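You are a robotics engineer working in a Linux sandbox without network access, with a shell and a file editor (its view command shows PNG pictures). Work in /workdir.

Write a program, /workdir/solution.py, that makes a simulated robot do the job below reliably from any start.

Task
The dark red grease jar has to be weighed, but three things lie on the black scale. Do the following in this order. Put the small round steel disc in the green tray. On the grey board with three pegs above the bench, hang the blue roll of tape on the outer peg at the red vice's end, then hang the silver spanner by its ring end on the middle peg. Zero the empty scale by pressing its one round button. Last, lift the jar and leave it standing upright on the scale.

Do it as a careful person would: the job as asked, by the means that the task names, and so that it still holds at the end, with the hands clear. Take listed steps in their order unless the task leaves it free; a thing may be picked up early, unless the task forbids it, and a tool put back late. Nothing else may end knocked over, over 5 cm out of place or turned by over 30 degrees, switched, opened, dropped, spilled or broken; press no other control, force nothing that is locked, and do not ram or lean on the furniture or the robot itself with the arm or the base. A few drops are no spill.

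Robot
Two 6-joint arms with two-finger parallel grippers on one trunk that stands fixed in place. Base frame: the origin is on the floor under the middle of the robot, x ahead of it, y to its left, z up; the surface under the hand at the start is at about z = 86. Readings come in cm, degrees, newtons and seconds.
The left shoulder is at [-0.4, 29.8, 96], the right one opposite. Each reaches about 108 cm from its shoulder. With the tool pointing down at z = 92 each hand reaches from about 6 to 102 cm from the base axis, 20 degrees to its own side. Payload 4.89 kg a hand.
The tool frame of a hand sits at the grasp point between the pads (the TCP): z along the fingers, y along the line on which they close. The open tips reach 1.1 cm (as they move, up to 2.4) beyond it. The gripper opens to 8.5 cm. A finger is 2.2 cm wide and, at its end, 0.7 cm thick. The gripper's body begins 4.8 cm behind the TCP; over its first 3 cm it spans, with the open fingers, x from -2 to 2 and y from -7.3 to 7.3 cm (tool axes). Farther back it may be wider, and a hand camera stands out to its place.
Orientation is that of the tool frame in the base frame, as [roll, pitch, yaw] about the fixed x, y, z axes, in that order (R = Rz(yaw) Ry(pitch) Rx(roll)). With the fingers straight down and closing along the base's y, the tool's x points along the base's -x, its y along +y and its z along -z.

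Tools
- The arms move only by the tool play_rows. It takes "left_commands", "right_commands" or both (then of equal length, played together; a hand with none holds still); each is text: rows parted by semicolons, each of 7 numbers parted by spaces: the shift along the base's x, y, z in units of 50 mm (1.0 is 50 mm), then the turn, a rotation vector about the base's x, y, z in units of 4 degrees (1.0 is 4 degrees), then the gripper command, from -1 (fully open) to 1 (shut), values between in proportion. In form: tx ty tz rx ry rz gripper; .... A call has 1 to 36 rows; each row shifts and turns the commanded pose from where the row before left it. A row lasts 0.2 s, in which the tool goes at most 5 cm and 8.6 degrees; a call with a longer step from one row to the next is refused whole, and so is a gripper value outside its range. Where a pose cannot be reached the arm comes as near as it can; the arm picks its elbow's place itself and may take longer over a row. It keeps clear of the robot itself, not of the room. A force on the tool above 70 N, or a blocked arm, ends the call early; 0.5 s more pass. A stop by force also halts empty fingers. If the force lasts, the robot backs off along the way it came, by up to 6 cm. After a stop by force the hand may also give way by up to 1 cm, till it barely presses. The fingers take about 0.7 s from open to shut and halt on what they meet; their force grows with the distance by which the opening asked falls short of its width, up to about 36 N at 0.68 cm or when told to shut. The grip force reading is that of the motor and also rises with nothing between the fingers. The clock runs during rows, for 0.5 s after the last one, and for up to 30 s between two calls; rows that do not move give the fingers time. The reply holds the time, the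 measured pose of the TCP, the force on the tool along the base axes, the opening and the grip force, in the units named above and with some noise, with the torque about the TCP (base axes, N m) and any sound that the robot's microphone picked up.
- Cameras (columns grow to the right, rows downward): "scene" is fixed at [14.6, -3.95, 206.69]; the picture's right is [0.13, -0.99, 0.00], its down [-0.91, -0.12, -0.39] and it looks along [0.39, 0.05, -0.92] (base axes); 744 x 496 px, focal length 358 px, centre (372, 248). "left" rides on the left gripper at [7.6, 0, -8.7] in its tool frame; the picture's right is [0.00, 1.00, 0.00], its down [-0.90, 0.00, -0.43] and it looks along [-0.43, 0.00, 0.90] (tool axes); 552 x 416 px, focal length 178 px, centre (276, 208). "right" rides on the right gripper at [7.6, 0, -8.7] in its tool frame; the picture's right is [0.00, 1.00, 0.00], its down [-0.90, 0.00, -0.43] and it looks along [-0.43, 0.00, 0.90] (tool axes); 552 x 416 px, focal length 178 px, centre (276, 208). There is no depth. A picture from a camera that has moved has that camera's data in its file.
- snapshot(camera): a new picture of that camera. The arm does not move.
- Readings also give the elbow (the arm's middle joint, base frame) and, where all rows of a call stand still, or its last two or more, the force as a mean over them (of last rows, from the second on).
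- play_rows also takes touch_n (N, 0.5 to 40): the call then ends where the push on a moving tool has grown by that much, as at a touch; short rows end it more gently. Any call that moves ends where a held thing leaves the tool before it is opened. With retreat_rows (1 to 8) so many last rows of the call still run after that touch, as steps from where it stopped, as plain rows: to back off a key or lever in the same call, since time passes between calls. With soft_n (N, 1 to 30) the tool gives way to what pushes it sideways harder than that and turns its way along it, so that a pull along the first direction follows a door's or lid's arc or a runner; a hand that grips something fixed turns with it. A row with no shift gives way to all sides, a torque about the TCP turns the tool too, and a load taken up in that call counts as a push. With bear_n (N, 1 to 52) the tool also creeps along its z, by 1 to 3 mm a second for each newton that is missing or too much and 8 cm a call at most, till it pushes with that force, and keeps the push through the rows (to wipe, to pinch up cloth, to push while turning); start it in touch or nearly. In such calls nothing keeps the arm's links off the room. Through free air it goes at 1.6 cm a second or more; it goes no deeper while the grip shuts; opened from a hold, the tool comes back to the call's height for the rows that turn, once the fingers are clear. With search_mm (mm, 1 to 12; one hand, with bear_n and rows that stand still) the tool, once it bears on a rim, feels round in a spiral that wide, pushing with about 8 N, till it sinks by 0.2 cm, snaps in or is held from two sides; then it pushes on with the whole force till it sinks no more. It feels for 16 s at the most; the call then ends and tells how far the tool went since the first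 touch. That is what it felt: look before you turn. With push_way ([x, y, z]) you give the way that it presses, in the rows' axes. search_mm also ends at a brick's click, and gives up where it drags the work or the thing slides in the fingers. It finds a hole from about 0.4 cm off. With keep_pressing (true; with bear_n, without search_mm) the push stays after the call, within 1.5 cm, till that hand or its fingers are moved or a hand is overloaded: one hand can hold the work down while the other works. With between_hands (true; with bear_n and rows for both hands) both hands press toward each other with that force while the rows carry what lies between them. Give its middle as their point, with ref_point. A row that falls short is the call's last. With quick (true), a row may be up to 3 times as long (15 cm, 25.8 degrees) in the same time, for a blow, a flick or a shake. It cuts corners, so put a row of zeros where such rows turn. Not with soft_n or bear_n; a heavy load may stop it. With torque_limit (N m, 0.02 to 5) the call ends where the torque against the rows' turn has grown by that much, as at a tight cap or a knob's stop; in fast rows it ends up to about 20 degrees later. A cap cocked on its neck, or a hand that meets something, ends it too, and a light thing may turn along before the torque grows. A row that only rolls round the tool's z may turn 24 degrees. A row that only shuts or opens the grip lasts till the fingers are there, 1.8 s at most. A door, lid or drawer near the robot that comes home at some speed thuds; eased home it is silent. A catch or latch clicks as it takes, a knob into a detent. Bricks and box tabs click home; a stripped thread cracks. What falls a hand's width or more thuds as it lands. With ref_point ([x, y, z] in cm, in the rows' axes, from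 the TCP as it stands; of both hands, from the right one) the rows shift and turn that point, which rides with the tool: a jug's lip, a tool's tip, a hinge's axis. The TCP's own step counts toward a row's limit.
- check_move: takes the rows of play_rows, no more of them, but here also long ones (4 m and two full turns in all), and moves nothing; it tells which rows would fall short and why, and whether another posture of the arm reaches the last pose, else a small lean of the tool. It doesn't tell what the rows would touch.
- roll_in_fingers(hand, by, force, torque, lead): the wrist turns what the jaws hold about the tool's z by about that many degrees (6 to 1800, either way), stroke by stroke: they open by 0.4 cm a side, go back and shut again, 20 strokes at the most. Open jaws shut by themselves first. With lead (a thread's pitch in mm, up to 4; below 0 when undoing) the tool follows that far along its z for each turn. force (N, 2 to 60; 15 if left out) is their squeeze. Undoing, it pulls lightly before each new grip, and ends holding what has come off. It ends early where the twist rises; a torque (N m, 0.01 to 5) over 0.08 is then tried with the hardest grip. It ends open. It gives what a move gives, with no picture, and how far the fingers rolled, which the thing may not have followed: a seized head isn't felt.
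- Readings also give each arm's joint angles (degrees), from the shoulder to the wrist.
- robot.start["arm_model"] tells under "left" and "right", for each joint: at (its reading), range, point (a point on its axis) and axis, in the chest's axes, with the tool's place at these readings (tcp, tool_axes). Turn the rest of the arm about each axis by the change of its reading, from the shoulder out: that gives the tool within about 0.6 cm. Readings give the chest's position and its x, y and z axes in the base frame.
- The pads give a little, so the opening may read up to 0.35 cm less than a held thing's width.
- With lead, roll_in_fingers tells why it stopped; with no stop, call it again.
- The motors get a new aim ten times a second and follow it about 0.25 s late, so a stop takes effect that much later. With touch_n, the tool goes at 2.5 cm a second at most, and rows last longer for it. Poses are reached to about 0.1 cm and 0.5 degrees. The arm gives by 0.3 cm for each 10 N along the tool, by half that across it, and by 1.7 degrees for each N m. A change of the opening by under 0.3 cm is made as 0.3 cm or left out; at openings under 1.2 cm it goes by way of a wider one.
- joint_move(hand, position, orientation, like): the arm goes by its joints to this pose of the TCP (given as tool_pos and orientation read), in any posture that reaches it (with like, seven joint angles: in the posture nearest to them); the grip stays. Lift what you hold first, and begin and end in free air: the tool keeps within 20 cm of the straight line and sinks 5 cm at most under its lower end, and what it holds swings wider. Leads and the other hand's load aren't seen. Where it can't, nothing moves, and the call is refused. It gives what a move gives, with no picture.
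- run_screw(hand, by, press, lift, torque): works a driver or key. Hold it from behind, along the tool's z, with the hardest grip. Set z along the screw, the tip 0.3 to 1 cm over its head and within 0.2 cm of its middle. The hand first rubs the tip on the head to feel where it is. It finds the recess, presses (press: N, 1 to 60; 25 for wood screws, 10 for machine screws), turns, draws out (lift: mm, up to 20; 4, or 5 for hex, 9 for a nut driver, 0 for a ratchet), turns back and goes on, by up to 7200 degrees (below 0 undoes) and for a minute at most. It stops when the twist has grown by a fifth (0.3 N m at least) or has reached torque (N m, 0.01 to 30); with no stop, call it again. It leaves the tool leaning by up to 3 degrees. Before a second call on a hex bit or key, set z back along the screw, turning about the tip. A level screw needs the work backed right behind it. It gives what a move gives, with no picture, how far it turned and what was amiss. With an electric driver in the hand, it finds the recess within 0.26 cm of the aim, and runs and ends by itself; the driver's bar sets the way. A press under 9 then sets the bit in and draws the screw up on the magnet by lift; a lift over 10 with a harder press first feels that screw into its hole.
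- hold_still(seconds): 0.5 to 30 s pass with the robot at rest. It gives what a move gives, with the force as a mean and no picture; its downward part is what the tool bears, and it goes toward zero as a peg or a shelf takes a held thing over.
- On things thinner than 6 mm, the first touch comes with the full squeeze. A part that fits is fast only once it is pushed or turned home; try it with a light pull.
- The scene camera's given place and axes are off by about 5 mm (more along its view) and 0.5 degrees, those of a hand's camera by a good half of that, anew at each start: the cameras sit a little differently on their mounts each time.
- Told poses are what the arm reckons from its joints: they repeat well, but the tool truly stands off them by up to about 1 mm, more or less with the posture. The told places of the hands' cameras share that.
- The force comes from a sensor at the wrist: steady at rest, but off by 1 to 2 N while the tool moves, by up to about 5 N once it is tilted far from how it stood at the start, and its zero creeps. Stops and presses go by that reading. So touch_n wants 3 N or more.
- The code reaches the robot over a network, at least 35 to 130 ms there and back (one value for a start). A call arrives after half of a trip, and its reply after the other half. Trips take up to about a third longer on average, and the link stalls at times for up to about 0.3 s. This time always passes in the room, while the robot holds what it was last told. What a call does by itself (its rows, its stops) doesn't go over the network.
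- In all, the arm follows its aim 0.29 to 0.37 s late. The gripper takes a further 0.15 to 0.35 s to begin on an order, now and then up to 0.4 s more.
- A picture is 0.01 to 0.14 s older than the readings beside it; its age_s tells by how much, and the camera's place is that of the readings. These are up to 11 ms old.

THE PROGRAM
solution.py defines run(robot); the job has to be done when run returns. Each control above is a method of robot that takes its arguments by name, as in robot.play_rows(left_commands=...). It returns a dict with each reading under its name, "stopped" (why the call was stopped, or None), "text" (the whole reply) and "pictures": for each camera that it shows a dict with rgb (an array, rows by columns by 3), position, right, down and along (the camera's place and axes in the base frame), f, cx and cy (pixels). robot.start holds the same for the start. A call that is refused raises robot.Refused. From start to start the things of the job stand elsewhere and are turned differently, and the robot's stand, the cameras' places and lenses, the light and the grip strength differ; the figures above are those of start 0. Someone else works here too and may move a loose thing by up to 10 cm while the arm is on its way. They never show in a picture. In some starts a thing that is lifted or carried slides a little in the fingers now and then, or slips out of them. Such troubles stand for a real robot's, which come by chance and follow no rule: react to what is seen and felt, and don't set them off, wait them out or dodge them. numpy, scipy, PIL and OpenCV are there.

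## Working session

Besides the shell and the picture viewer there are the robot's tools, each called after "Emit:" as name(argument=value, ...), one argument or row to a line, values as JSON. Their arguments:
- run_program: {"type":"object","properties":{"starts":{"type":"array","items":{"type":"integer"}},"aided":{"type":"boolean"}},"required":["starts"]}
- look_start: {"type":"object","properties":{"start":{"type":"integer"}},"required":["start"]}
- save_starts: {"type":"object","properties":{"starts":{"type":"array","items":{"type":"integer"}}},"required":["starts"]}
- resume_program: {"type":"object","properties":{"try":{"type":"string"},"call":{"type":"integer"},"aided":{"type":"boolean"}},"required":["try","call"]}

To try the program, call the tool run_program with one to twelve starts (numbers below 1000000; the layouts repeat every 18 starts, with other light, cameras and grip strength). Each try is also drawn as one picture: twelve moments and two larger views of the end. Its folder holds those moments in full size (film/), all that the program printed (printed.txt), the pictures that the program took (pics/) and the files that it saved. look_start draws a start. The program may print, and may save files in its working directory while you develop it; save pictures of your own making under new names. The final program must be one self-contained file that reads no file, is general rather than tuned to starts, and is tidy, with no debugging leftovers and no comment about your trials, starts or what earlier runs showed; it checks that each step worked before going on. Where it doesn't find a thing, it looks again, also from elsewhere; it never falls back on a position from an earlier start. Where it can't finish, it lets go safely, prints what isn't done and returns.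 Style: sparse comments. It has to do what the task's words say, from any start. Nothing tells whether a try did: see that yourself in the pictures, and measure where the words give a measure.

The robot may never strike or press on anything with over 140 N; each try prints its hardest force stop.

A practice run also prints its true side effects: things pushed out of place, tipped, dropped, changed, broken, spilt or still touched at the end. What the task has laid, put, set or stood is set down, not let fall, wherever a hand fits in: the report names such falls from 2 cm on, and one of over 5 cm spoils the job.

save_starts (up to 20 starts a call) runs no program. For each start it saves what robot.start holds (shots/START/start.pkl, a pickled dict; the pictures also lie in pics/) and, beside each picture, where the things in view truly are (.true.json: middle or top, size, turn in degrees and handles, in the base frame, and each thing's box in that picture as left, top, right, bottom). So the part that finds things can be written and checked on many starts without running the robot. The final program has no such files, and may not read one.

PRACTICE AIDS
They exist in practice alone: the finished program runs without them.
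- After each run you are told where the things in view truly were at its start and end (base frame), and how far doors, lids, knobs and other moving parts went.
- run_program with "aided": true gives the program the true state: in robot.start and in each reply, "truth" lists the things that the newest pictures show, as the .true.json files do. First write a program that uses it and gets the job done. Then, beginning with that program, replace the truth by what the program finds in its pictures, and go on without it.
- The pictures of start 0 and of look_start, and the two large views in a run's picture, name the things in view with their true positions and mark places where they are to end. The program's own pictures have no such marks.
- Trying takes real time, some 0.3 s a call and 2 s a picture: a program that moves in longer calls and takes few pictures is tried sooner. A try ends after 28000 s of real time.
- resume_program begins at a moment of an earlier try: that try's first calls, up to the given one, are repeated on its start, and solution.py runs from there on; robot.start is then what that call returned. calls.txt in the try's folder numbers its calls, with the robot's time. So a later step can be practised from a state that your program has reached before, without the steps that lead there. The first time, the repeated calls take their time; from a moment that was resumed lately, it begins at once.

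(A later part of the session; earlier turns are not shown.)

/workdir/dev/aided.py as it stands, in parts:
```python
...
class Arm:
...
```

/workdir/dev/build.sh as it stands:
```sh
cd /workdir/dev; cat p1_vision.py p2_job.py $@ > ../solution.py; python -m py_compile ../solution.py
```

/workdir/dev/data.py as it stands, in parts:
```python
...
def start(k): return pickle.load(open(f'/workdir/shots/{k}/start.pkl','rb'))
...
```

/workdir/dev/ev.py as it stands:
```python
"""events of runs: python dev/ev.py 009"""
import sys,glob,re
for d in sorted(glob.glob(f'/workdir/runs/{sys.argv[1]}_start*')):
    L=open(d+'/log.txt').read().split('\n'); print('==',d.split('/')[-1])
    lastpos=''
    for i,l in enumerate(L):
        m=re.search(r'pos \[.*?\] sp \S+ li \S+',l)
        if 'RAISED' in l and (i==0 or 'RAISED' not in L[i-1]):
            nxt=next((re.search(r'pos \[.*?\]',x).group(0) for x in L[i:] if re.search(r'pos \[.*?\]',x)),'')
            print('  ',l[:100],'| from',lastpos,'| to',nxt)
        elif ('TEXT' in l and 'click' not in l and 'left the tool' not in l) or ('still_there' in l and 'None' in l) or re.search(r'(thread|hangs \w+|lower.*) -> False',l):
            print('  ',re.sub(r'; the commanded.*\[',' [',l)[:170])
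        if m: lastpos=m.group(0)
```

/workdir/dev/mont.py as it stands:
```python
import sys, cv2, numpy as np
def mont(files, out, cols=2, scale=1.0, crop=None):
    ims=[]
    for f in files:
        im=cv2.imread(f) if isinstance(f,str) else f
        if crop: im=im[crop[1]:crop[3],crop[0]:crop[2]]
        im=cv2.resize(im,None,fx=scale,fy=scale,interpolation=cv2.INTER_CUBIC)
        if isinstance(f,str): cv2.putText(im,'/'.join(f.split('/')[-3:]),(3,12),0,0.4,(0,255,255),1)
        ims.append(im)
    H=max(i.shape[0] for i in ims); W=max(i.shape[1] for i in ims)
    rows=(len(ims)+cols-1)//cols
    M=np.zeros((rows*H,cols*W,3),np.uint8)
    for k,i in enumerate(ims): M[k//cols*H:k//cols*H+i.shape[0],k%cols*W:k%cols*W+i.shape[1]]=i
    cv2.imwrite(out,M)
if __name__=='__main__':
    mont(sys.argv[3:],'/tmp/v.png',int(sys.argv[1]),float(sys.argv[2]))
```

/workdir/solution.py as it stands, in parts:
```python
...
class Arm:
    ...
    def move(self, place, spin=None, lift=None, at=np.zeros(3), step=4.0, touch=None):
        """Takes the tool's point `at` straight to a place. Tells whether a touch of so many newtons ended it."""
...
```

Emit:
run_program(
  starts=[18,19,21,22,23,24,25,26,27,28],
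)

```text
start 18: the program ran to its end; ended at 290 s after 172 calls; force stops 0; side effects: none; picture: runs/009_start18/film.png
truly, at the start (base frame, cm): steel setting disc middle [30.3, -12.7, 88.3], turned -120.0 degrees; green pass tray middle [72.7, -18.7, 87.5], turned -151.0 degrees; insulating tape middle [29.1, -4.2, 88.7], turned 166.0 degrees; right peg top [93.0, -12.0, 132.3], turned -90.0 degrees; spanner middle [40.4, -9.2, 88.2], turned -108.0 degrees; middle peg top [93.0, 4.0, 132.3], turned -90.0 degrees; parts scale tare button middle [26.1, -15.5, 87.9], slid to -0.0 (shut 0.0, open 0.2); grease jar middle [24.5, 13.9, 93.5], turned -13.0 degrees; parts scale pan top [36.5, -10.0, 87.8], turned -90.0 degrees
truly, at the end (base frame, cm): steel setting disc middle [72.5, -18.8, 86.9], turned -139.0 degrees; green pass tray middle [72.7, -18.7, 87.5], turned -151.0 degrees; insulating tape middle [92.7, -12.0, 130.6], turned -87.0 degrees; right peg top [93.0, -12.0, 132.3], turned -90.0 degrees; spanner middle [93.1, 4.0, 124.0], turned 157.0 degrees; middle peg top [93.0, 4.0, 132.3], turned -90.0 degrees; parts scale tare button middle [26.1, -15.5, 87.9], slid to -0.0 (shut 0.0, open 0.2); grease jar middle [36.2, -9.8, 95.3], turned -13.0 degrees; parts scale pan top [36.5, -10.0, 87.8], turned -90.0 degrees
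truly, parts that move: parts scale tare button slides from 0 (shut) to 2 (open) mm: -0 at the start, -0 to 1.7 on the way, -0 at the end; gauge plunger slides from 0 (shut) to 40 (open) mm: -0 at the start, -0 to -0 on the way, -0 at the end; hand valve lever turns from -20 (shut) to 20 (open) degrees: -20 at the start, -20 to -20 on the way, -20 at the end; throttle knob turns from -90 (shut) to 90 (open) degrees: 90 at the start, 90 to 90 on the way, 90 at the end; test cylinder rod slides from 0 (shut) to 60 (open) mm: 0 at the start, 0 to 0 on the way, 0 at the end; vice jaw slides from 0 (shut) to 80 (open) mm: -0 at the start, -0 to -0 on the way, -0 at the end; vice screw bar turns from 0 (shut) to 200 (open) degrees: -0 at the start, -0 to -0 on the way, -0 at the end
Done.
sim 290 s, cpu 10 s

start 19: the program ran to its end; ended at 285 s after 170 calls; force stops 0; side effects: none; picture: runs/009_start19/film.png
truly, at the start (base frame, cm): steel setting disc middle [39.5, -7.2, 88.3], turned 180.0 degrees; green pass tray middle [64.6, -18.9, 87.5], turned 165.0 degrees; insulating tape middle [41.3, -0.5, 88.7], turned -90.0 degrees; right peg top [98.0, -12.0, 132.3], turned -90.0 degrees; spanner middle [51.3, -3.0, 88.2], turned -79.0 degrees; middle peg top [98.0, 4.0, 132.3], turned -90.0 degrees; parts scale tare button middle [34.4, -10.0, 87.9], slid to -0.0 (shut 0.0, open 0.2); grease jar middle [44.5, 17.6, 93.5], turned 152.0 degrees; parts scale pan top [44.8, -4.5, 87.8], turned -90.0 degrees
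truly, at the end (base frame, cm): steel setting disc middle [64.6, -19.0, 86.9], turned 110.0 degrees; green pass tray middle [64.6, -18.9, 87.5], turned 165.0 degrees; insulating tape middle [97.4, -12.0, 130.6], turned 90.0 degrees; right peg top [98.0, -12.0, 132.3], turned -90.0 degrees; spanner middle [98.0, 3.8, 124.0], turned -127.0 degrees; middle peg top [98.0, 4.0, 132.3], turned -90.0 degrees; parts scale tare button middle [34.4, -10.0, 87.9], slid to -0.0 (shut 0.0, open 0.2); grease jar middle [44.7, -4.6, 95.3], turned 152.0 degrees; parts scale pan top [44.8, -4.5, 87.8], turned -90.0 degrees
truly, parts that move: parts scale tare button slides from 0 (shut) to 2 (open) mm: -0 at the start, -0 to 1.9 on the way, -0 at the end; gauge plunger slides from 0 (shut) to 40 (open) mm: -0 at the start, -0 to -0 on the way, -0 at the end; hand valve lever turns from -20 (shut) to 20 (open) degrees: -20 at the start, -20 to -20 on the way, -20 at the end; throttle knob turns from -90 (shut) to 90 (open) degrees: 90 at the start, 90 to 90 on the way, 90 at the end; test cylinder rod slides from 0 (shut) to 60 (open) mm: 0 at the start, 0 to 0 on the way, 0 at the end; vice jaw slides from 0 (shut) to 80 (open) mm: -0 at the start, -0 to -0 on the way, -0 at the end; vice screw bar turns from 0 (shut) to 200 (open) degrees: -0 at the start, -0 to -0 on the way, -0 at the end
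Done.
sim 285 s, cpu 9 s

start 21: the program ran to its end; ended at 273 s after 171 calls; force stops 0; side effects: none; picture: runs/009_start21/film.png
truly, at the start (base frame, cm): steel setting disc middle [38.0, -9.7, 88.3], turned 10.0 degrees; green pass tray middle [73.1, -18.9, 87.5], turned 77.0 degrees; insulating tape middle [32.4, -0.9, 88.7], turned 85.0 degrees; right peg top [93.0, -12.0, 132.3], turned -90.0 degrees; spanner middle [44.3, -4.5, 88.2], turned -90.0 degrees; middle peg top [93.0, 4.0, 132.3], turned -90.0 degrees; parts scale tare button middle [29.4, -10.0, 87.9], slid to -0.0 (shut 0.0, open 0.2); grease jar middle [35.6, 17.8, 93.5], turned 76.0 degrees; parts scale pan top [39.8, -4.5, 87.8], turned -90.0 degrees
truly, at the end (base frame, cm): steel setting disc middle [73.0, -19.8, 86.9], turned 51.0 degrees; green pass tray middle [73.1, -18.9, 87.5], turned 77.0 degrees; insulating tape middle [92.5, -12.0, 130.6], turned -90.0 degrees; right peg top [93.0, -12.0, 132.3], turned -90.0 degrees; spanner middle [93.1, 4.0, 124.0], turned 158.0 degrees; middle peg top [93.0, 4.0, 132.3], turned -90.0 degrees; parts scale tare button middle [29.4, -10.0, 87.9], slid to -0.0 (shut 0.0, open 0.2); grease jar middle [39.4, -4.2, 95.3], turned 76.0 degrees; parts scale pan top [39.8, -4.5, 87.8], turned -90.0 degrees
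truly, parts that move: parts scale tare button slides from 0 (shut) to 2 (open) mm: -0 at the start, -0 to 1.2 on the way, -0 at the end; gauge plunger slides from 0 (shut) to 40 (open) mm: -0 at the start, -0 to -0 on the way, -0 at the end; hand valve lever turns from -20 (shut) to 20 (open) degrees: -20 at the start, -20 to -20 on the way, -20 at the end; throttle knob turns from -90 (shut) to 90 (open) degrees: 90 at the start, 90 to 90 on the way, 90 at the end; test cylinder rod slides from 0 (shut) to 60 (open) mm: 0 at the start, 0 to 0 on the way, 0 at the end; vice jaw slides from 0 (shut) to 80 (open) mm: -0 at the start, -0 to -0 on the way, -0 at the end; vice screw bar turns from 0 (shut) to 200 (open) degrees: -0 at the start, -0 to -0 on the way, -0 at the end
Done.
sim 273 s, cpu 9 s

start 22: the program ran to its end; ended at 278 s after 173 calls; force stops 0; side effects: none; picture: runs/009_start22/film.png
truly, at the start (base frame, cm): steel setting disc middle [38.5, -13.5, 88.3], turned -2.0 degrees; green pass tray middle [83.3, -20.1, 87.5], turned -103.0 degrees; insulating tape middle [38.2, -4.3, 88.7], turned -8.0 degrees; right peg top [93.0, -12.0, 132.3], turned -90.0 degrees; spanner middle [48.0, -10.0, 88.2], turned -90.0 degrees; middle peg top [93.0, 4.0, 132.3], turned -90.0 degrees; parts scale tare button middle [33.1, -15.5, 87.9], slid to -0.0 (shut 0.0, open 0.2); grease jar middle [37.9, 7.5, 93.5], turned 0.0 degrees; parts scale pan top [43.5, -10.0, 87.8], turned -90.0 degrees
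truly, at the end (base frame, cm): steel setting disc middle [83.0, -20.1, 86.9], turned -3.0 degrees; green pass tray middle [83.3, -20.1, 87.5], turned -103.0 degrees; insulating tape middle [92.7, -12.0, 130.6], turned -92.0 degrees; right peg top [93.0, -12.0, 132.3], turned -90.0 degrees; spanner middle [93.2, 4.0, 124.0], turned 158.0 degrees; middle peg top [93.0, 4.0, 132.3], turned -90.0 degrees; parts scale tare button middle [33.1, -15.5, 87.9], slid to -0.0 (shut 0.0, open 0.2); grease jar middle [43.3, -10.3, 95.3], turned 0.0 degrees; parts scale pan top [43.5, -10.0, 87.8], turned -90.0 degrees
truly, parts that move: parts scale tare button slides from 0 (shut) to 2 (open) mm: -0 at the start, -0 to 1.3 on the way, -0 at the end; gauge plunger slides from 0 (shut) to 40 (open) mm: -0 at the start, -0 to -0 on the way, -0 at the end; hand valve lever turns from -20 (shut) to 20 (open) degrees: -20 at the start, -20 to -20 on the way, -20 at the end; throttle knob turns from -90 (shut) to 90 (open) degrees: 90 at the start, 90 to 90 on the way, 90 at the end; test cylinder rod slides from 0 (shut) to 60 (open) mm: 0 at the start, 0 to 0 on the way, 0 at the end; vice jaw slides from 0 (shut) to 80 (open) mm: -0 at the start, -0 to -0 on the way, -0 at the end; vice screw bar turns from 0 (shut) to 200 (open) degrees: -0 at the start, -0 to -0 on the way, -0 at the end
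Done.
sim 278 s, cpu 9 s

start 23: the program ran to its end; ended at 271 s after 173 calls; force stops 0; side effects: none; picture: runs/009_start23/film.png
truly, at the start (base frame, cm): steel setting disc middle [30.7, -19.4, 88.3], turned -22.0 degrees; green pass tray middle [62.8, -17.0, 87.5], turned -108.0 degrees; insulating tape middle [29.3, -10.7, 88.7], turned 95.0 degrees; right peg top [98.0, -17.0, 132.3], turned -90.0 degrees; spanner middle [42.6, -13.5, 88.2], turned 75.0 degrees; middle peg top [98.0, -1.0, 132.3], turned -90.0 degrees; parts scale tare button middle [26.7, -20.5, 87.9], slid to -0.0 (shut 0.0, open 0.2); grease jar middle [52.5, 5.5, 93.5], turned -28.0 degrees; parts scale pan top [37.1, -15.0, 87.8], turned -90.0 degrees
truly, at the end (base frame, cm): steel setting disc middle [62.9, -17.3, 86.9], turned 0.0 degrees; green pass tray middle [62.8, -17.0, 87.5], turned -108.0 degrees; insulating tape middle [97.4, -17.0, 130.6], turned -90.0 degrees; right peg top [98.0, -17.0, 132.3], turned -90.0 degrees; spanner middle [98.0, -1.0, 124.0], turned 159.0 degrees; middle peg top [98.0, -1.0, 132.3], turned -90.0 degrees; parts scale tare button middle [26.7, -20.5, 87.9], slid to -0.0 (shut 0.0, open 0.2); grease jar middle [36.9, -15.2, 95.3], turned -28.0 degrees; parts scale pan top [37.1, -15.0, 87.8], turned -90.0 degrees
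truly, parts that move: parts scale tare button slides from 0 (shut) to 2 (open) mm: -0 at the start, -0 to 1.6 on the way, -0 at the end; gauge plunger slides from 0 (shut) to 40 (open) mm: -0 at the start, -0 to -0 on the way, -0 at the end; hand valve lever turns from -20 (shut) to 20 (open) degrees: -20 at the start, -20 to -20 on the way, -20 at the end; throttle knob turns from -90 (shut) to 90 (open) degrees: 90 at the start, 90 to 90 on the way, 90 at the end; test cylinder rod slides from 0 (shut) to 60 (open) mm: 0 at the start, 0 to 0 on the way, 0 at the end; vice jaw slides from 0 (shut) to 80 (open) mm: -0 at the start, -0 to -0 on the way, -0 at the end; vice screw bar turns from 0 (shut) to 200 (open) degrees: -0 at the start, -0 to -0 on the way, -0 at the end
Done.
sim 271 s, cpu 9 s

start 24: the program ran to its end; ended at 285 s after 184 calls; force stops 0; side effects: none; picture: runs/009_start24/film.png
truly, at the start (base frame, cm): steel setting disc middle [32.6, -16.1, 88.3], turned 34.0 degrees; green pass tray middle [63.6, -13.5, 87.5], turned -8.0 degrees; insulating tape middle [30.9, -8.6, 88.7], turned -19.0 degrees; right peg top [93.0, -12.0, 132.3], turned -90.0 degrees; spanner middle [38.9, -10.0, 88.2], turned -90.0 degrees; middle peg top [93.0, 4.0, 132.3], turned -90.0 degrees; parts scale tare button middle [24.0, -15.5, 87.9], slid to -0.0 (shut 0.0, open 0.2); grease jar middle [53.6, 7.7, 93.5], turned 0.0 degrees; parts scale pan top [34.4, -10.0, 87.8], turned -90.0 degrees
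truly, at the end (base frame, cm): steel setting disc middle [63.8, -13.2, 86.9], turned -25.0 degrees; green pass tray middle [63.6, -13.5, 87.5], turned -8.0 degrees; insulating tape middle [92.5, -12.1, 130.6], turned 92.0 degrees; right peg top [93.0, -12.0, 132.3], turned -90.0 degrees; spanner middle [92.9, 4.0, 124.0], turned -175.0 degrees; middle peg top [93.0, 4.0, 132.3], turned -90.0 degrees; parts scale tare button middle [24.0, -15.5, 87.9], slid to -0.0 (shut 0.0, open 0.2); grease jar middle [34.0, -9.7, 95.3], turned 0.0 degrees; parts scale pan top [34.4, -10.0, 87.8], turned -90.0 degrees
truly, parts that move: parts scale tare button slides from 0 (shut) to 2 (open) mm: -0 at the start, -0 to 1.2 on the way, -0 at the end; gauge plunger slides from 0 (shut) to 40 (open) mm: -0 at the start, -0 to -0 on the way, -0 at the end; hand valve lever turns from -20 (shut) to 20 (open) degrees: -20 at the start, -20 to -20 on the way, -20 at the end; throttle knob turns from -90 (shut) to 90 (open) degrees: 90 at the start, 90 to 90 on the way, 90 at the end; test cylinder rod slides from 0 (shut) to 60 (open) mm: 0 at the start, 0 to 0 on the way, 0 at the end; vice jaw slides from 0 (shut) to 80 (open) mm: -0 at the start, -0 to -0 on the way, -0 at the end; vice screw bar turns from 0 (shut) to 200 (open) degrees: -0 at the start, -0 to -0 on the way, -0 at the end
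Trying again: the disc has moved.
Done.
sim 285 s, cpu 10 s

start 25: the program ran to its end; ended at 267 s after 169 calls; force stops 0; side effects: none; picture: runs/009_start25/film.png
truly, at the start (base frame, cm): steel setting disc middle [31.4, -17.8, 88.3], turned -159.0 degrees; green pass tray middle [57.4, -17.4, 87.5], turned 133.0 degrees; insulating tape middle [30.6, -11.0, 88.7], turned -90.0 degrees; right peg top [93.0, -17.0, 132.3], turned -90.0 degrees; spanner middle [39.1, -16.5, 88.2], turned 103.0 degrees; middle peg top [93.0, -1.0, 132.3], turned -90.0 degrees; parts scale tare button middle [23.7, -20.5, 87.9], slid to -0.0 (shut 0.0, open 0.2); grease jar middle [37.0, 1.0, 93.5], turned 82.0 degrees; parts scale pan top [34.1, -15.0, 87.8], turned -90.0 degrees
truly, at the end (base frame, cm): steel setting disc middle [57.2, -17.8, 86.9], turned -80.0 degrees; green pass tray middle [57.4, -17.4, 87.5], turned 133.0 degrees; insulating tape middle [92.5, -17.0, 130.6], turned 90.0 degrees; right peg top [93.0, -17.0, 132.3], turned -90.0 degrees; spanner middle [92.9, -1.2, 124.0], turned -128.0 degrees; middle peg top [93.0, -1.0, 132.3], turned -90.0 degrees; parts scale tare button middle [23.7, -20.5, 87.9], slid to -0.0 (shut 0.0, open 0.2); grease jar middle [34.0, -14.7, 95.3], turned 83.0 degrees; parts scale pan top [34.1, -15.0, 87.8], turned -90.0 degrees
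truly, parts that move: parts scale tare button slides from 0 (shut) to 2 (open) mm: -0 at the start, -0 to 1.3 on the way, -0 at the end; gauge plunger slides from 0 (shut) to 40 (open) mm: -0 at the start, -0 to -0 on the way, -0 at the end; hand valve lever turns from -20 (shut) to 20 (open) degrees: -20 at the start, -20 to -20 on the way, -20 at the end; throttle knob turns from -90 (shut) to 90 (open) degrees: 90 at the start, 90 to 90 on the way, 90 at the end; test cylinder rod slides from 0 (shut) to 60 (open) mm: 0 at the start, 0 to 0 on the way, 0 at the end; vice jaw slides from 0 (shut) to 80 (open) mm: -0 at the start, -0 to -0 on the way, -0 at the end; vice screw bar turns from 0 (shut) to 200 (open) degrees: -0 at the start, -0 to -0 on the way, -0 at the end
Done.
sim 267 s, cpu 10 s

start 26: the program ran to its end; ended at 288 s after 182 calls; force stops 0; side effects: none; picture: runs/009_start26/film.png
truly, at the start (base frame, cm): steel setting disc middle [54.9, -14.1, 88.3], turned -12.0 degrees; green pass tray middle [92.5, -11.8, 87.5], turned -110.0 degrees; insulating tape middle [52.5, -4.3, 88.7], turned -16.0 degrees; right peg top [98.0, -12.0, 132.3], turned -90.0 degrees; spanner middle [64.1, -10.0, 88.2], turned -90.0 degrees; middle peg top [98.0, 4.0, 132.3], turned -90.0 degrees; parts scale tare button middle [49.2, -15.5, 87.9], slid to -0.0 (shut 0.0, open 0.2); grease jar middle [51.1, 15.2, 93.5], turned -14.0 degrees; parts scale pan top [59.6, -10.0, 87.8], turned -90.0 degrees
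truly, at the end (base frame, cm): steel setting disc middle [91.6, -12.0, 86.9], turned -19.0 degrees; green pass tray middle [92.5, -11.8, 87.5], turned -110.0 degrees; insulating tape middle [97.5, -12.1, 130.6], turned 92.0 degrees; right peg top [98.0, -12.0, 132.3], turned -90.0 degrees; spanner middle [98.3, 4.0, 124.0], turned 157.0 degrees; middle peg top [98.0, 4.0, 132.3], turned -90.0 degrees; parts scale tare button middle [49.2, -15.5, 87.9], slid to -0.0 (shut 0.0, open 0.2); grease jar middle [59.2, -9.9, 95.3], turned -14.0 degrees; parts scale pan top [59.6, -10.0, 87.8], turned -90.0 degrees
truly, parts that move: parts scale tare button slides from 0 (shut) to 2 (open) mm: -0 at the start, -0 to 1.4 on the way, -0 at the end; gauge plunger slides from 0 (shut) to 40 (open) mm: -0 at the start, -0 to -0 on the way, -0 at the end; hand valve lever turns from -20 (shut) to 20 (open) degrees: -20 at the start, -20 to -20 on the way, -20 at the end; throttle knob turns from -90 (shut) to 90 (open) degrees: 90 at the start, 90 to 90 on the way, 90 at the end; test cylinder rod slides from 0 (shut) to 60 (open) mm: 0 at the start, 0 to 0 on the way, 0 at the end; vice jaw slides from 0 (shut) to 80 (open) mm: -0 at the start, -0 to -0 on the way, -0 at the end; vice screw bar turns from 0 (shut) to 200 (open) degrees: -0 at the start, -0 to -0 on the way, -0 at the end
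Trying again: the spanner has moved.
Done.
sim 288 s, cpu 11 s

start 27: the program ran to its end; ended at 294 s after 183 calls; force stops 0; side effects: none; picture: runs/009_start27/film.png
truly, at the start (base frame, cm): steel setting disc middle [42.1, -19.3, 88.3], turned 91.0 degrees; green pass tray middle [73.9, -20.2, 87.5], turned -125.0 degrees; insulating tape middle [37.6, -10.1, 88.7], turned -23.0 degrees; right peg top [98.0, -12.0, 132.3], turned -90.0 degrees; spanner middle [49.3, -13.7, 88.2], turned -90.0 degrees; middle peg top [98.0, 4.0, 132.3], turned -90.0 degrees; parts scale tare button middle [34.4, -19.2, 87.9], slid to -0.0 (shut 0.0, open 0.2); grease jar middle [34.5, 3.4, 93.5], turned -153.0 degrees; parts scale pan top [44.8, -13.7, 87.8], turned -90.0 degrees
truly, at the end (base frame, cm): steel setting disc middle [73.7, -20.2, 86.9], turned 92.0 degrees; green pass tray middle [73.9, -20.2, 87.5], turned -125.0 degrees; insulating tape middle [97.5, -12.1, 130.6], turned 92.0 degrees; right peg top [98.0, -12.0, 132.3], turned -90.0 degrees; spanner middle [97.9, 3.8, 124.0], turned -127.0 degrees; middle peg top [98.0, 4.0, 132.3], turned -90.0 degrees; parts scale tare button middle [34.4, -19.2, 87.9], slid to -0.0 (shut 0.0, open 0.2); grease jar middle [44.6, -13.5, 95.3], turned -153.0 degrees; parts scale pan top [44.8, -13.7, 87.8], turned -90.0 degrees
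truly, parts that move: parts scale tare button slides from 0 (shut) to 2 (open) mm: -0 at the start, -0 to 1.8 on the way, -0 at the end; gauge plunger slides from 0 (shut) to 40 (open) mm: -0 at the start, -0 to -0 on the way, -0 at the end; hand valve lever turns from -20 (shut) to 20 (open) degrees: -20 at the start, -20 to -20 on the way, -20 at the end; throttle knob turns from -90 (shut) to 90 (open) degrees: 90 at the start, 90 to 90 on the way, 90 at the end; test cylinder rod slides from 0 (shut) to 60 (open) mm: 0 at the start, 0 to 0 on the way, 0 at the end; vice jaw slides from 0 (shut) to 80 (open) mm: -0 at the start, -0 to -0 on the way, -0 at the end; vice screw bar turns from 0 (shut) to 200 (open) degrees: -0 at the start, -0 to -0 on the way, -0 at the end
Trying again: the tape has moved.
Done.
sim 294 s, cpu 10 s

start 28: the program ran to its end; ended at 372 s after 243 calls; force stops 0; side effects: spanner on the floor; picture: runs/009_start28/film.png
truly, at the start (base frame, cm): steel setting disc middle [41.1, -14.8, 88.3], turned 57.0 degrees; green pass tray middle [86.4, -20.6, 87.5], turned 0.0 degrees; insulating tape middle [42.7, -6.8, 88.7], turned -60.0 degrees; right peg top [98.0, -12.0, 132.3], turned -90.0 degrees; spanner middle [53.4, -10.0, 88.2], turned -90.0 degrees; middle peg top [98.0, 4.0, 132.3], turned -90.0 degrees; grease jar middle [45.2, 32.9, 93.5], turned -68.0 degrees; parts scale pan top [48.9, -10.0, 87.8], turned -90.0 degrees
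truly, at the end (base frame, cm): steel setting disc middle [85.8, -20.6, 86.9], turned 52.0 degrees; green pass tray middle [86.4, -20.6, 87.5], turned 0.0 degrees; insulating tape middle [97.5, -12.0, 130.6], turned 92.0 degrees; right peg top [98.0, -12.0, 132.3], turned -90.0 degrees; spanner middle [124.5, -0.1, 1.1], turned -29.0 degrees; middle peg top [98.0, 4.0, 132.3], turned -90.0 degrees; grease jar middle [45.2, 32.9, 93.5], turned -68.0 degrees; parts scale pan top [48.9, -10.0, 87.8], turned -90.0 degrees
truly, parts that move: gauge plunger slides from 0 (shut) to 40 (open) mm: -0 at the start, -0 to -0 on the way, -0 at the end; hand valve lever turns from -20 (shut) to 20 (open) degrees: -20 at the start, -20 to -20 on the way, -20 at the end; throttle knob turns from -90 (shut) to 90 (open) degrees: 90 at the start, 90 to 90 on the way, 90 at the end; test cylinder rod slides from 0 (shut) to 60 (open) mm: 0 at the start, 0 to 0 on the way, 0 at the end; vice jaw slides from 0 (shut) to 80 (open) mm: -0 at the start, -0 to -0 on the way, -0 at the end; vice screw bar turns from 0 (shut) to 200 (open) degrees: -0 at the start, -0 to -0 on the way, -0 at the end; parts scale tare button slides from 0 (shut) to 2 (open) mm: -0 at the start, -0 to -0 on the way, -0 at the end; red air valve lever turns from 90 (shut) to 0 (open) degrees: 0 at the start, 0 to 0 on the way, 0 at the end
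Trying again: it sits badly in the fingers.
Giving up: the spanner was not found. Not done: hang the spanner on the middle peg; zero the scale; stand the jar on the scale.
sim 372 s, cpu 39 s
```

```bash
cd /workdir; python3 dev/ev.py 009; sed -n '/pick right spanner/,$p' runs/009_start28/log.txt | grep -v "spot tray\|spot jar\| note " | cut -c1-140 | head -70
```

```text
== 009_start18
== 009_start19
== 009_start21
== 009_start22
== 009_start23
== 009_start24
    38  50.1 still_there disc -> None 
    38  50.1 pick RAISED Setback('the disc has moved') | from pos [32.78 -16.00 91.96] sp 0 li 0 | to pos [32.77 -16.02 96.97]
== 009_start25
== 009_start26
   102 156.6 still_there spanner -> None 
   102 156.6 pick RAISED Setback('the spanner has moved') | from pos [63.98 -9.76 92.06] sp -90 li 0 | to pos [63.98 -9.75 97.08]
== 009_start27
    60  89.0 still_there tape -> None 
    60  89.0 pick RAISED Setback('the tape has moved') | from pos [37.68 -10.10 95.50] sp 0 li 0 | to pos [37.65 -10.14 100.55]
== 009_start28
   114 189.5 move RAISED Slip('the spanner slipped out of the fingers') | from pos [85.51 9.87 128.75] sp 173 li 55 | to pos [85.32 9.97 128.69]
   147 237.6 TEXT None ['right hand out of reach, approached as far as the arm can: row 3 (row 3: joint 3 at its end (1 is at the shoulder); short by 2.2 cm and 0.0 degrees)
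   148 238.5 TEXT None ['right hand out of reach, approached as far as the arm can: row 1 (row 1: joint 3 at its end (1 is at the shoulder); short by 0.8 cm and 1.0 degrees)
   150 240.1 TEXT None ['right hand out of reach, approached as far as the arm can: row 1 (row 1: joint 3 at its end (1 is at the shoulder); short by 1.2 cm and 1.0 degrees)
   151 241.0 TEXT None ['right hand out of reach, approached as far as the arm can: row 1 (row 1: joint 3 at its end (1 is at the shoulder); short by 3.0 cm and 1.0 degrees)
   153 242.5 TEXT None ['right hand out of reach, approached as far as the arm can: row 1 (row 1: joint 3 at its end (1 is at the shoulder); short by 3.5 cm and 1.0 degrees)
   154 243.4 TEXT None ['right hand out of reach, approached as far as the arm can: row 1 (row 1: joint 3 at its end (1 is at the shoulder); short by 2.4 cm and 1.0 degrees)
   156 245.0 TEXT None ['right hand out of reach, approached as far as the arm can: row 1 (row 1: joint 3 at its end (1 is at the shoulder); short by 0.8 cm and 1.0 degrees)
   157 245.9 TEXT None ['right hand out of reach, approached as far as the arm can: row 1 (row 1: joint 3 at its end (1 is at the shoulder); short by 0.7 cm and 1.0 degrees)
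   159 247.4 TEXT None ['right hand out of reach, approached as far as the arm can: row 1 (row 1: joint 3 at its end (1 is at the shoulder); short by 0.9 cm and 1.0 degrees)
   160 250.5 TEXT None ['right hand out of reach, approached as far as the arm can: row 12 (row 12: joint 3 at its end (1 is at the shoulder); short by 1.0 cm and 1.0 degree
   163 254.0 TEXT None ['right hand out of reach, approached as far as the arm can: row 4 (row 4: joint 3 at its end (1 is at the shoulder); short by 0.8 cm and 0.0 degrees)
   170 264.0 TEXT None ['right hand out of reach, approached as far as the arm can: row 3 (row 3: joint 3 at its end (1 is at the shoulder); short by 1.0 cm and 0.0 degrees)
   173 266.5 TEXT None ['right hand out of reach, approached as far as the arm can: row 1 (row 1: joint 3 at its end (1 is at the shoulder); short by 1.4 cm and 1.0 degrees)
   202 315.8 TEXT None ['right hand out of reach, approached as far as the arm can: row 17 (row 17: joint 3 at its end (1 is at the shoulder); short by 2.1 cm and 0.0 degree
   240 366.8 pick RAISED Failure('the spanner was not found') | from pos [31.26 -32.09 103.38] sp 0 li 0 | to pos [31.29 -32.12 108.40]
108 173.9 pick right spanner -> None 
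109 176.2 move [53.27 -9.69 113.00] -> False pos [53.22 -9.72 112.99] sp -90 li 0 F [ 0.2  0.6 -0.8] op 1.36
111 185.4 move [78.26 4.03 132.57] -> False pos [72.51 4.92 127.84] sp 173 li 55 F [ 2.  -2.  -1.3] op 1.36
112 188.0 move [91.37 9.03 133.55] -> False pos [85.51 9.87 128.75] sp 173 li 55 F [ 2.6 -1.8 -0.9] op 0.73
113 188.0 PIC 30 right
113 188.0 track_hoop -> [0.11 [5.98 -0.84 1.87] -8] 
113 188.0 stance [53.31 -9.70 87.80] -> [-90.38 0] 
114 189.5 TEXT stopped in row 1 (right hand): the held thing left the tool; the commanded pose is now the measured one ['heard: thud']
114 189.5 move RAISED Slip('the spanner slipped out of the fingers')
115 191.0 set_opening 3.20 -> None pos [85.32 9.97 128.69] sp 173 li 55 F [ 2.2 -2.2 -0.8] op 3.18
116 192.4 move [78.26 9.97 128.69] -> False pos [78.22 9.92 128.68] sp 173 li 55 F [ 2.4 -2.1 -1.2] op 3.18
117 198.2 move [72.26 9.97 97.57] -> False pos [67.59 9.97 115.99] sp 0 li 38 F [ 1.7 -1.  -0.3] op 3.18
118 199.7 move [87.27 9.97 97.69] -> False pos [82.57 10.01 115.93] sp 0 li 38 F [ 1.4 -1.2 -0.9] op 3.18
119 201.4 move [87.27 9.97 87.10] -> False pos [82.61 9.96 105.47] sp 0 li 38 F [ 1.6 -1.1 -0.8] op 3.18
120 201.4 PIC 31 right
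120 201.4 spot spanner -> [0.42 (88.59 -3.60) 143.75 86.00] 
121 202.9 move [87.43 9.91 88.92] -> False pos [82.84 9.85 107.22] sp 0 li 38 F [ 1.6 -1.3 -1.2] op 3.18
122 204.7 move [88.59 -3.60 88.92] -> False pos [88.16 -3.55 107.76] sp 0 li 25 F [ 0.9 -0.3 -0.5] op 3.18
123 205.8 move [88.59 -3.60 86.26] -> False pos [88.16 -3.58 105.15] sp 0 li 25 F [ 0.7 -0.5 -0.6] op 3.18
124 205.8 PIC 32 right
124 205.8 spot spanner -> [0.50 (89.03 10.95) 50.17 86.00] 
125 207.6 move [88.52 -3.64 88.92] -> False pos [88.08 -3.66 107.79] sp 0 li 25 F [ 0.5 -0.5 -0.4] op 3.18
126 209.3 move [89.03 10.95 88.92] -> False pos [84.31 10.92 107.31] sp 0 li 38 F [ 1.7 -1.4 -0.9] op 3.18
127 210.2 move [89.03 10.95 86.55] -> False pos [84.40 10.99 104.88] sp 0 li 38 F [ 1.6 -1.1 -0.2] op 3.18
128 210.2 PIC 33 right
128 210.2 spot spanner -> [0.40 (84.42 -2.69) -53.37 86.00] 
129 210.2 PIC 34 scene
129 210.2 match [0.54 (50.94 -11.52) 30.73 86.00]
130 210.2 PIC 35 scene
130 210.2 match [0.54 (49.35 -12.33) 29.77 87.80]
131 214.1 move [89.09 11.02 91.88] -> False pos [84.42 11.00 110.13] sp 0 li 38 F [ 1.1 -1.1 -0.9] op 3.18
132 217.6 move [50.94 -11.52 91.88] -> False pos [58.59 -11.56 109.18] sp 0 li 0 F [0.8 0.1 0.4] op 3.18
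133 218.9 move [50.94 -11.52 86.00] -> False pos [58.55 -11.48 103.30] sp 0 li 0 F [0.1 0.1 0.3] op 3.18
134 218.9 PIC 36 right
134 218.9 spot spanner -> [0.43 (48.25 -17.37) -0.50 87.80] 
135 221.1 move [48.25 -17.37 86.00] -> False pos [55.83 -17.38 103.37] sp 0 li 0 F [0.6 0.7 0.8] op 3.18
136 221.1 PIC 37 right
136 221.1 spot spanner -> [0.41 (49.13 -3.08) -180.36 87.80] 
137 223.5 move [48.29 -17.34 91.87] -> False pos [55.86 -17.35 109.15] sp 0 li 0 F [0.3 0.4 0.3] op 3.18
138 227.2 move [88.26 8.00 91.87] -> False pos [83.58 8.05 110.16] sp 0 li 38 F [ 1.2 -1.2 -0.2] op 3.18
139 228.3 move [88.26 8.00 87.10] -> False pos [83.63 7.96 105.39] sp 0 li 38 F [ 1.5 -1.2 -0.5] op 3.18
140 228.3 PIC 38 right
140 228.3 spot spanner -> [0.37 (88.54 -4.00) 142.05 86.00] 
141 230.3 move [88.32 8.05 92.04] -> False pos [83.66 8.10 110.38] sp 0 li 38 F [ 1.1 -1.1 -0.9] op 3.18
142 232.2 move [73.19 8.00 92.04] -> False pos [76.04 8.00 110.72] sp 0 li 15 F [1.3 0.  0.1] op 3.18
143 232.2 PIC 39 right
143 232.2 spot spanner -> [0.47 (75.97 19.12) -90.55 86.00] 
144 233.7 move [73.31 7.99 93.24] -> False pos [76.19 7.99 111.87] sp 0 li 15 F [ 0.7 -0.2 -0.7] op 3.18
145 235.4 move [75.97 19.12 93.24] -> False pos [71.30 19.04 111.59] sp 0 li 38 F [ 1.5 -1.2 -1.2] op 3.18
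146 235.4 PIC 40 right
146 235.4 spot spanner -> [0.50 (76.25 29.73) 90.70 86.00] 
147 237.6 TEXT None ['right hand out of reach, approached as far as the arm can: row 3 (row 3: joint 3 at its end (1 is at the shoulder); sh
147 237.6 move [76.25 29.73 93.27] -> False pos [71.49 27.60 111.58] sp 0 li 38 F [ 1.5 -1.3 -0.6] op 3.18
148 238.5 TEXT None ['right hand out of reach, approached as far as the arm can: row 1 (row 1: joint 3 at its end (1 is at the shoulder); sh
148 238.5 move [76.25 29.73 91.38] -> False pos [71.41 28.03 110.99] sp 0 li 38 F [ 1.  -1.2 -0.5] op 3.18
149 238.5 PIC 41 right
149 238.5 spot spanner -> [0.47 (76.24 31.00) 91.57 86.00] 
150 240.1 TEXT None ['right hand out of reach, approached as far as the arm can: row 1 (row 1: joint 3 at its end (1 is at the shoulder); sh
150 240.1 move [76.20 28.11 94.24] -> False pos [71.34 27.93 111.33] sp 0 li 38 F [ 1.6 -1.1 -0.7] op 3.18
151 241.0 TEXT None ['right hand out of reach, approached as far as the arm can: row 1 (row 1: joint 3 at its end (1 is at the shoulder); sh
151 241.0 move [88.26 28.00 94.24] -> False pos [71.54 27.83 111.32] sp 0 li 38 F [ 1.8 -1.2 -0.8] op 3.18
152 241.0 PIC 42 right
152 241.0 spot spanner -> [0.46 (76.20 34.93) -88.39 86.00] 
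153 242.5 TEXT None ['right hand out of reach, approached as far as the arm can: row 1 (row 1: joint 3 at its end (1 is at the shoulder); sh
153 242.5 move [76.20 34.93 93.05] -> False pos [71.47 27.90 111.33] sp 0 li 38 F [ 1.9 -1.4 -0.3] op 3.18
154 243.4 TEXT None ['right hand out of reach, approached as far as the arm can: row 1 (row 1: joint 3 at its end (1 is at the shoulder); sh
154 243.4 move [76.20 34.93 90.81] -> False pos [71.45 28.06 111.24] sp 0 li 38 F [ 1.6 -1.4 -0.9] op 3.18
155 243.4 PIC 43 right
155 243.4 spot spanner -> [0.51 (76.24 28.83) 91.49 86.00] 
156 245.0 TEXT None ['right hand out of reach, approached as far as the arm can: row 1 (row 1: joint 3 at its end (1 is at the shoulder); sh
```

```bash
cd /workdir; sed -n '/spot spanner/,/pick right spanner/p' runs/009_start28/log.txt | grep -v "spot tray\|spot jar\| note " | cut -c1-140 | sed -n 1,22p;  python3 - <<'E'
import sys,glob; sys.path.insert(0,'dev')
from mont import mont
a=sorted(glob.glob('runs/009_start28/pics/*_right.png'))[1:]
import os
al=sorted(f for f in glob.glob('runs/009_start28/pics/*.png') if '000_' not in f)
mont([al[28],al[29]],'/tmp/a.png',2,1.2)
E
```

```text
 94 152.9 spot spanner -> [0.79 (53.35 -10.02) 89.58 87.80] 
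 95 155.1 move [53.35 -10.02 86.00] -> False pos [60.94 -9.99 103.40] sp 0 li 0 F [0.3 0.1 0.4] op 8.50
 96 155.1 PIC 26 right
 96 155.1 spot spanner -> [0.71 (53.54 -10.06) 89.93 87.80] 
 97 155.1 PIC 27 scene
 97 155.1 stance [53.54 -9.81 87.80] -> [-90.07 0] 
 98 157.9 set_opening 3.20 -> None pos [60.92 -9.99 103.39] sp 0 li 0 F [ 0.2 -0.2  0.3] op 3.18
 99 161.2 move [53.54 -9.81 101.08] -> False pos [53.50 -9.88 103.31] sp -90 li 0 F [0.  0.3 0.4] op 3.18
100 162.8 move [53.54 -9.81 93.20] -> False pos [53.54 -9.78 95.58] sp -90 li 0 F [0.2 0.2 0.5] op 3.18
101 162.8 PIC 28 right
101 162.8 still_there spanner -> [0.77 (53.34 -9.99) 89.79 87.80] 
102 166.0 move [53.34 -9.74 89.70] t6 -> False pos [53.37 -9.81 92.01] sp -90 li 0 F [-0.4  0.2  0.3] op 3.18
103 166.0 PIC 29 right
103 166.0 still_there spanner -> [0.73 (53.31 -9.95) 89.62 87.80] 
104 167.8 move [53.31 -9.70 88.40] t6 -> False pos [53.29 -9.65 90.69] sp -90 li 0 F [ 0.  -0.3  0.4] op 3.18
105 170.1 move [53.29 -9.65 89.09] t3 -> True pos [53.30 -9.67 90.15] sp -90 li 0 F [ 0.  -0.1  0.8] op 3.25
105 170.1 lower -0.10 1.60 -> True 
106 171.0 move [53.30 -9.67 90.25] -> False pos [53.31 -9.67 90.23] sp -90 li 0 F [0.2 0.1 0.6] op 3.18
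107 172.3 set_opening 0 -> None pos [53.30 -9.67 90.24] sp -90 li 0 F [0.2 0.2 0.6] op 1.36
108 173.9 move [53.30 -9.67 93.24] -> False pos [53.27 -9.69 93.26] sp -90 li 0 F [ 0.2  0.4 -0.6] op 1.36
108 173.9 pick right spanner -> None 
120 201.4 spot spanner -> [0.42 (88.59 -3.60) 143.75 86.00] 
```

View /tmp/a.png

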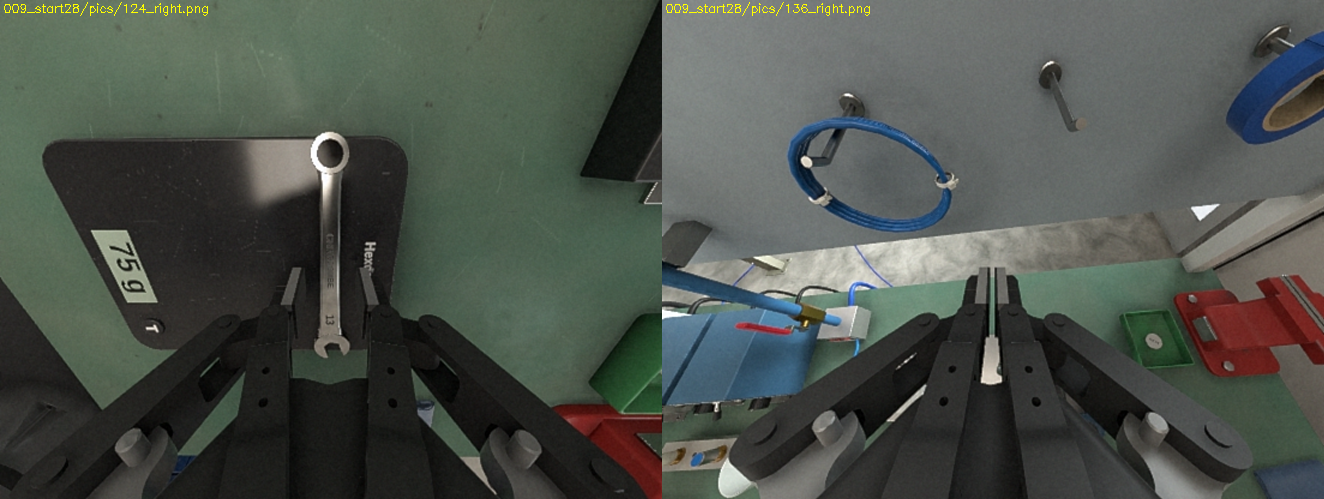

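```bash
cd /workdir; sed -n 104,115p runs/009_start28/calls.txt; grep -n "truth" dev/aided.py | head -5; cp solution.py /tmp/sol_keep.py
cat > dev/x_carry.py <<'E'

def run(robot):
    arm = Arm(robot.__class__ and robot, 'right') if 'right' in robot.start.get('pictures', {}) else None
    if arm is None:
        robot.start['pictures'] = robot.snapshot(camera='right')['pictures']; arm = Arm(robot, 'right')
    arm.asked = 0
    def show(tag):
        r = robot.snapshot(camera='right')
        t = [t for t in r['truth'] if t['name'] == 'spanner']
        rel = np.round((np.array(t[0].get('centre', t[0].get('middle'))) - arm.position) @ arm.axes, 2) if t else None
        print(tag, r['time_s'], np.round(arm.position, 1), round(arm.spin), round(arm.lift), arm.opening, rel)
    show('lifted')
    a = np.r_[arm.position, arm.spin, arm.lift]
    for b, n in ((np.r_[53.2, -9.7, 113, arm.spin, 0], 3), (np.r_[72.5, 4.9, 127.8, 173, 55], 8), (np.r_[85.5, 9.9, 128.7, 173, 55], 3)):
        for p in np.linspace(a, b, n + 1)[1:]:
            try: arm.move(p[:3], p[3], p[4], step=2.5)
            except Setback as e: print(e)
            show('')
        a = b
E
sh dev/build.sh x_carry.py
```

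```text
104 167.8 s play_rows
105 170.1 s play_rows
106 171.0 s play_rows
107 172.3 s play_rows
108 173.9 s play_rows
109 176.2 s play_rows
110 184.1 s play_rows
111 185.4 s play_rows
112 188.0 s play_rows
113 188.0 s snapshot
114 189.5 s play_rows
115 191.0 s play_rows
45:        for t in o.get('truth') or []: T[t['name']] = t
132:        R.last = robot.play_rows(right_commands=';'.join(['0 0 0 0 0 0 1'] * 5), bear_n=f, keep_pressing=True); R.say('bear'); print('BUTTON', f, z, R.pos[2], [t['now'] for t in R.last.get('truth', []) if 'button' in t['name']])
```

Emit:
resume_program(
  try="runs/009_start28",
  call=108,
  aided=true,
)

```text
start 28: the program crashed; ended at 174 s after 2 calls; force stops 0; side effects: spanner is still touched; picture: runs/010_start28/film.png
truly, at the start (base frame, cm): steel setting disc middle [41.1, -14.8, 88.3], turned 57.0 degrees; green pass tray middle [86.4, -20.6, 87.5], turned 0.0 degrees; insulating tape middle [42.7, -6.8, 88.7], turned -60.0 degrees; right peg top [98.0, -12.0, 132.3], turned -90.0 degrees; spanner middle [53.4, -10.0, 88.2], turned -90.0 degrees; middle peg top [98.0, 4.0, 132.3], turned -90.0 degrees; grease jar middle [45.2, 32.9, 93.5], turned -68.0 degrees; parts scale pan top [48.9, -10.0, 87.8], turned -90.0 degrees
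truly, at the end (base frame, cm): steel setting disc middle [85.8, -20.6, 86.9], turned 52.0 degrees; green pass tray middle [86.4, -20.6, 87.5], turned 0.0 degrees; insulating tape middle [97.5, -12.0, 130.6], turned 92.0 degrees; right peg top [98.0, -12.0, 132.3], turned -90.0 degrees; spanner middle [53.4, -10.0, 91.2], turned -90.0 degrees; middle peg top [98.0, 4.0, 132.3], turned -90.0 degrees; parts scale tare button middle [38.5, -15.5, 87.9], slid to -0.0 (shut 0.0, open 0.2); grease jar middle [45.2, 32.9, 93.5], turned -68.0 degrees; parts scale pan top [48.9, -10.0, 87.8], turned -90.0 degrees; parts scale middle [47.1, -10.0, 86.9], turned -90.0 degrees; gauge plunger middle [75.0, 1.0, 98.5], slid to -0.0 (shut 0.0, open 4.0); blue rag middle [59.9, -34.5, 86.3], its own corners [[54.0, -29.5, 86.1], [53.9, -30.1, 86.3], [54.1, -30.1, 86.5], [54.4, -29.6, 86.6]], 27% lying open; throttle knob middle [78.5, 24.0, 90.1], turned to 90.0 degrees (shut -90.0, open 90.0); hex key middle [56.0, 35.0, 86.2], turned -82.0 degrees; flat screwdriver middle [69.0, 30.0, 87.5], turned -87.0 degrees
truly, parts that move: gauge plunger slides from 0 (shut) to 40 (open) mm: -0 at the start, -0 to -0 on the way, -0 at the end; hand valve lever turns from -20 (shut) to 20 (open) degrees: -20 at the start, -20 to -20 on the way, -20 at the end; throttle knob turns from -90 (shut) to 90 (open) degrees: 90 at the start, 90 to 90 on the way, 90 at the end; test cylinder rod slides from 0 (shut) to 60 (open) mm: 0 at the start, 0 to 0 on the way, 0 at the end; vice jaw slides from 0 (shut) to 80 (open) mm: -0 at the start, -0 to -0 on the way, -0 at the end; vice screw bar turns from 0 (shut) to 200 (open) degrees: -0 at the start, -0 to -0 on the way, -0 at the end; parts scale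 tare button slides from 0 (shut) to 2 (open) mm: -0 at the start, -0 to -0 on the way, -0 at the end
Traceback (most recent call last):
  File "solution.py", line 1020, in run
    show('lifted')
    ~~~~^^^^^^^^^^
  File "solution.py", line 1019, in show
    print(tag, r['time_s'], np.round(arm.position, 1), round(arm.spin), round(arm.lift), arm.opening, rel)
               ~^^^^^^^^^^
KeyError: 'time_s'
```

```bash
cd /workdir; sed -i "s/r\['time_s'\], //" dev/x_carry.py; sh dev/build.sh x_carry.py
```

```text
(no output)
```

Emit:
resume_program(
  try="runs/009_start28",
  call=108,
  aided=true,
)

```text
start 28: the program ran to its end; ended at 197 s after 30 calls; force stops 0; side effects: spanner is still touched; picture: runs/011_start28/film.png
truly, at the start (base frame, cm): steel setting disc middle [41.1, -14.8, 88.3], turned 57.0 degrees; green pass tray middle [86.4, -20.6, 87.5], turned 0.0 degrees; insulating tape middle [42.7, -6.8, 88.7], turned -60.0 degrees; right peg top [98.0, -12.0, 132.3], turned -90.0 degrees; spanner middle [53.4, -10.0, 88.2], turned -90.0 degrees; middle peg top [98.0, 4.0, 132.3], turned -90.0 degrees; grease jar middle [45.2, 32.9, 93.5], turned -68.0 degrees; parts scale pan top [48.9, -10.0, 87.8], turned -90.0 degrees
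truly, at the end (base frame, cm): steel setting disc middle [85.8, -20.6, 86.9], turned 52.0 degrees; green pass tray middle [86.4, -20.6, 87.5], turned 0.0 degrees; insulating tape middle [97.5, -12.0, 130.6], turned 92.0 degrees; right peg top [98.0, -12.0, 132.3], turned -90.0 degrees; spanner middle [87.0, 9.9, 127.2], turned 169.0 degrees; middle peg top [98.0, 4.0, 132.3], turned -90.0 degrees; grease jar middle [45.2, 32.9, 93.5], turned -68.0 degrees; parts scale pan top [48.9, -10.0, 87.8], turned -90.0 degrees; tied hose coil middle [98.3, 20.0, 126.5], turned -90.0 degrees; gauge plunger middle [75.0, 1.0, 98.5], slid to -0.0 (shut 0.0, open 4.0); hand valve lever middle [78.7, 33.6, 95.4], turned to -20.0 degrees (shut -20.0, open 20.0); throttle knob middle [78.5, 24.0, 90.1], turned to 90.0 degrees (shut -90.0, open 90.0)
truly, parts that move: parts scale tare button slides from 0 (shut) to 2 (open) mm: -0 at the start, -0 to -0 on the way, -0 at the end; gauge plunger slides from 0 (shut) to 40 (open) mm: -0 at the start, -0 to -0 on the way, -0 at the end; throttle knob turns from -90 (shut) to 90 (open) degrees: 90 at the start, 90 to 90 on the way, 90 at the end; hand valve lever turns from -20 (shut) to 20 (open) degrees: -20 at the start, -20 to -20 on the way, -20 at the end; test cylinder rod slides from 0 (shut) to 60 (open) mm: 0 at the start, 0 to 0 on the way, 0 at the end
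lifted [53.3 -9.7 93.2] -90 0 1.36 [-0.32  0.13  2.05]
 [53.2 -9.7 99.8] -90 0 1.36 [-0.36  0.08  2.07]
 [ 53.2  -9.6 106.5] -90 0 1.36 [-0.38  0.09  2.06]
 [ 53.2  -9.7 113. ] -90 0 1.36 [-0.29  0.1   2.03]
 [ 55.6  -7.9 114.8] -57 7 1.36 [-0.32  0.07  2.07]
 [ 58.   -6.1 116.6] -25 14 1.36 [-0.28  0.13  2.07]
 [ 60.4  -4.2 118.6] 8 21 1.36 [-0.35  0.08  2.12]
 [ 62.9  -2.4 120.4] 41 28 1.36 [-0.3   0.13  2.06]
 [ 65.3  -0.6 122.3] 74 34 1.36 [-0.34  0.13  2.07]
 [ 67.6   1.2 124.1] 107 41 1.36 [-0.45  0.09  2.03]
 [ 70.1   3.2 125.9] 140 48 1.36 [-0.35  0.12  2.05]
 [ 72.5   4.8 127.8] 173 55 1.36 [-0.32  0.08  2.07]
 [ 76.8   6.6 128.1] 173 55 1.36 [-0.39  0.07  2.06]
 [ 81.1   8.2 128.5] 173 55 1.36 [-0.46  0.06  2.17]
 [ 85.6   9.9 128.6] 173 55 1.36 [-0.35  0.06  2.01]
```

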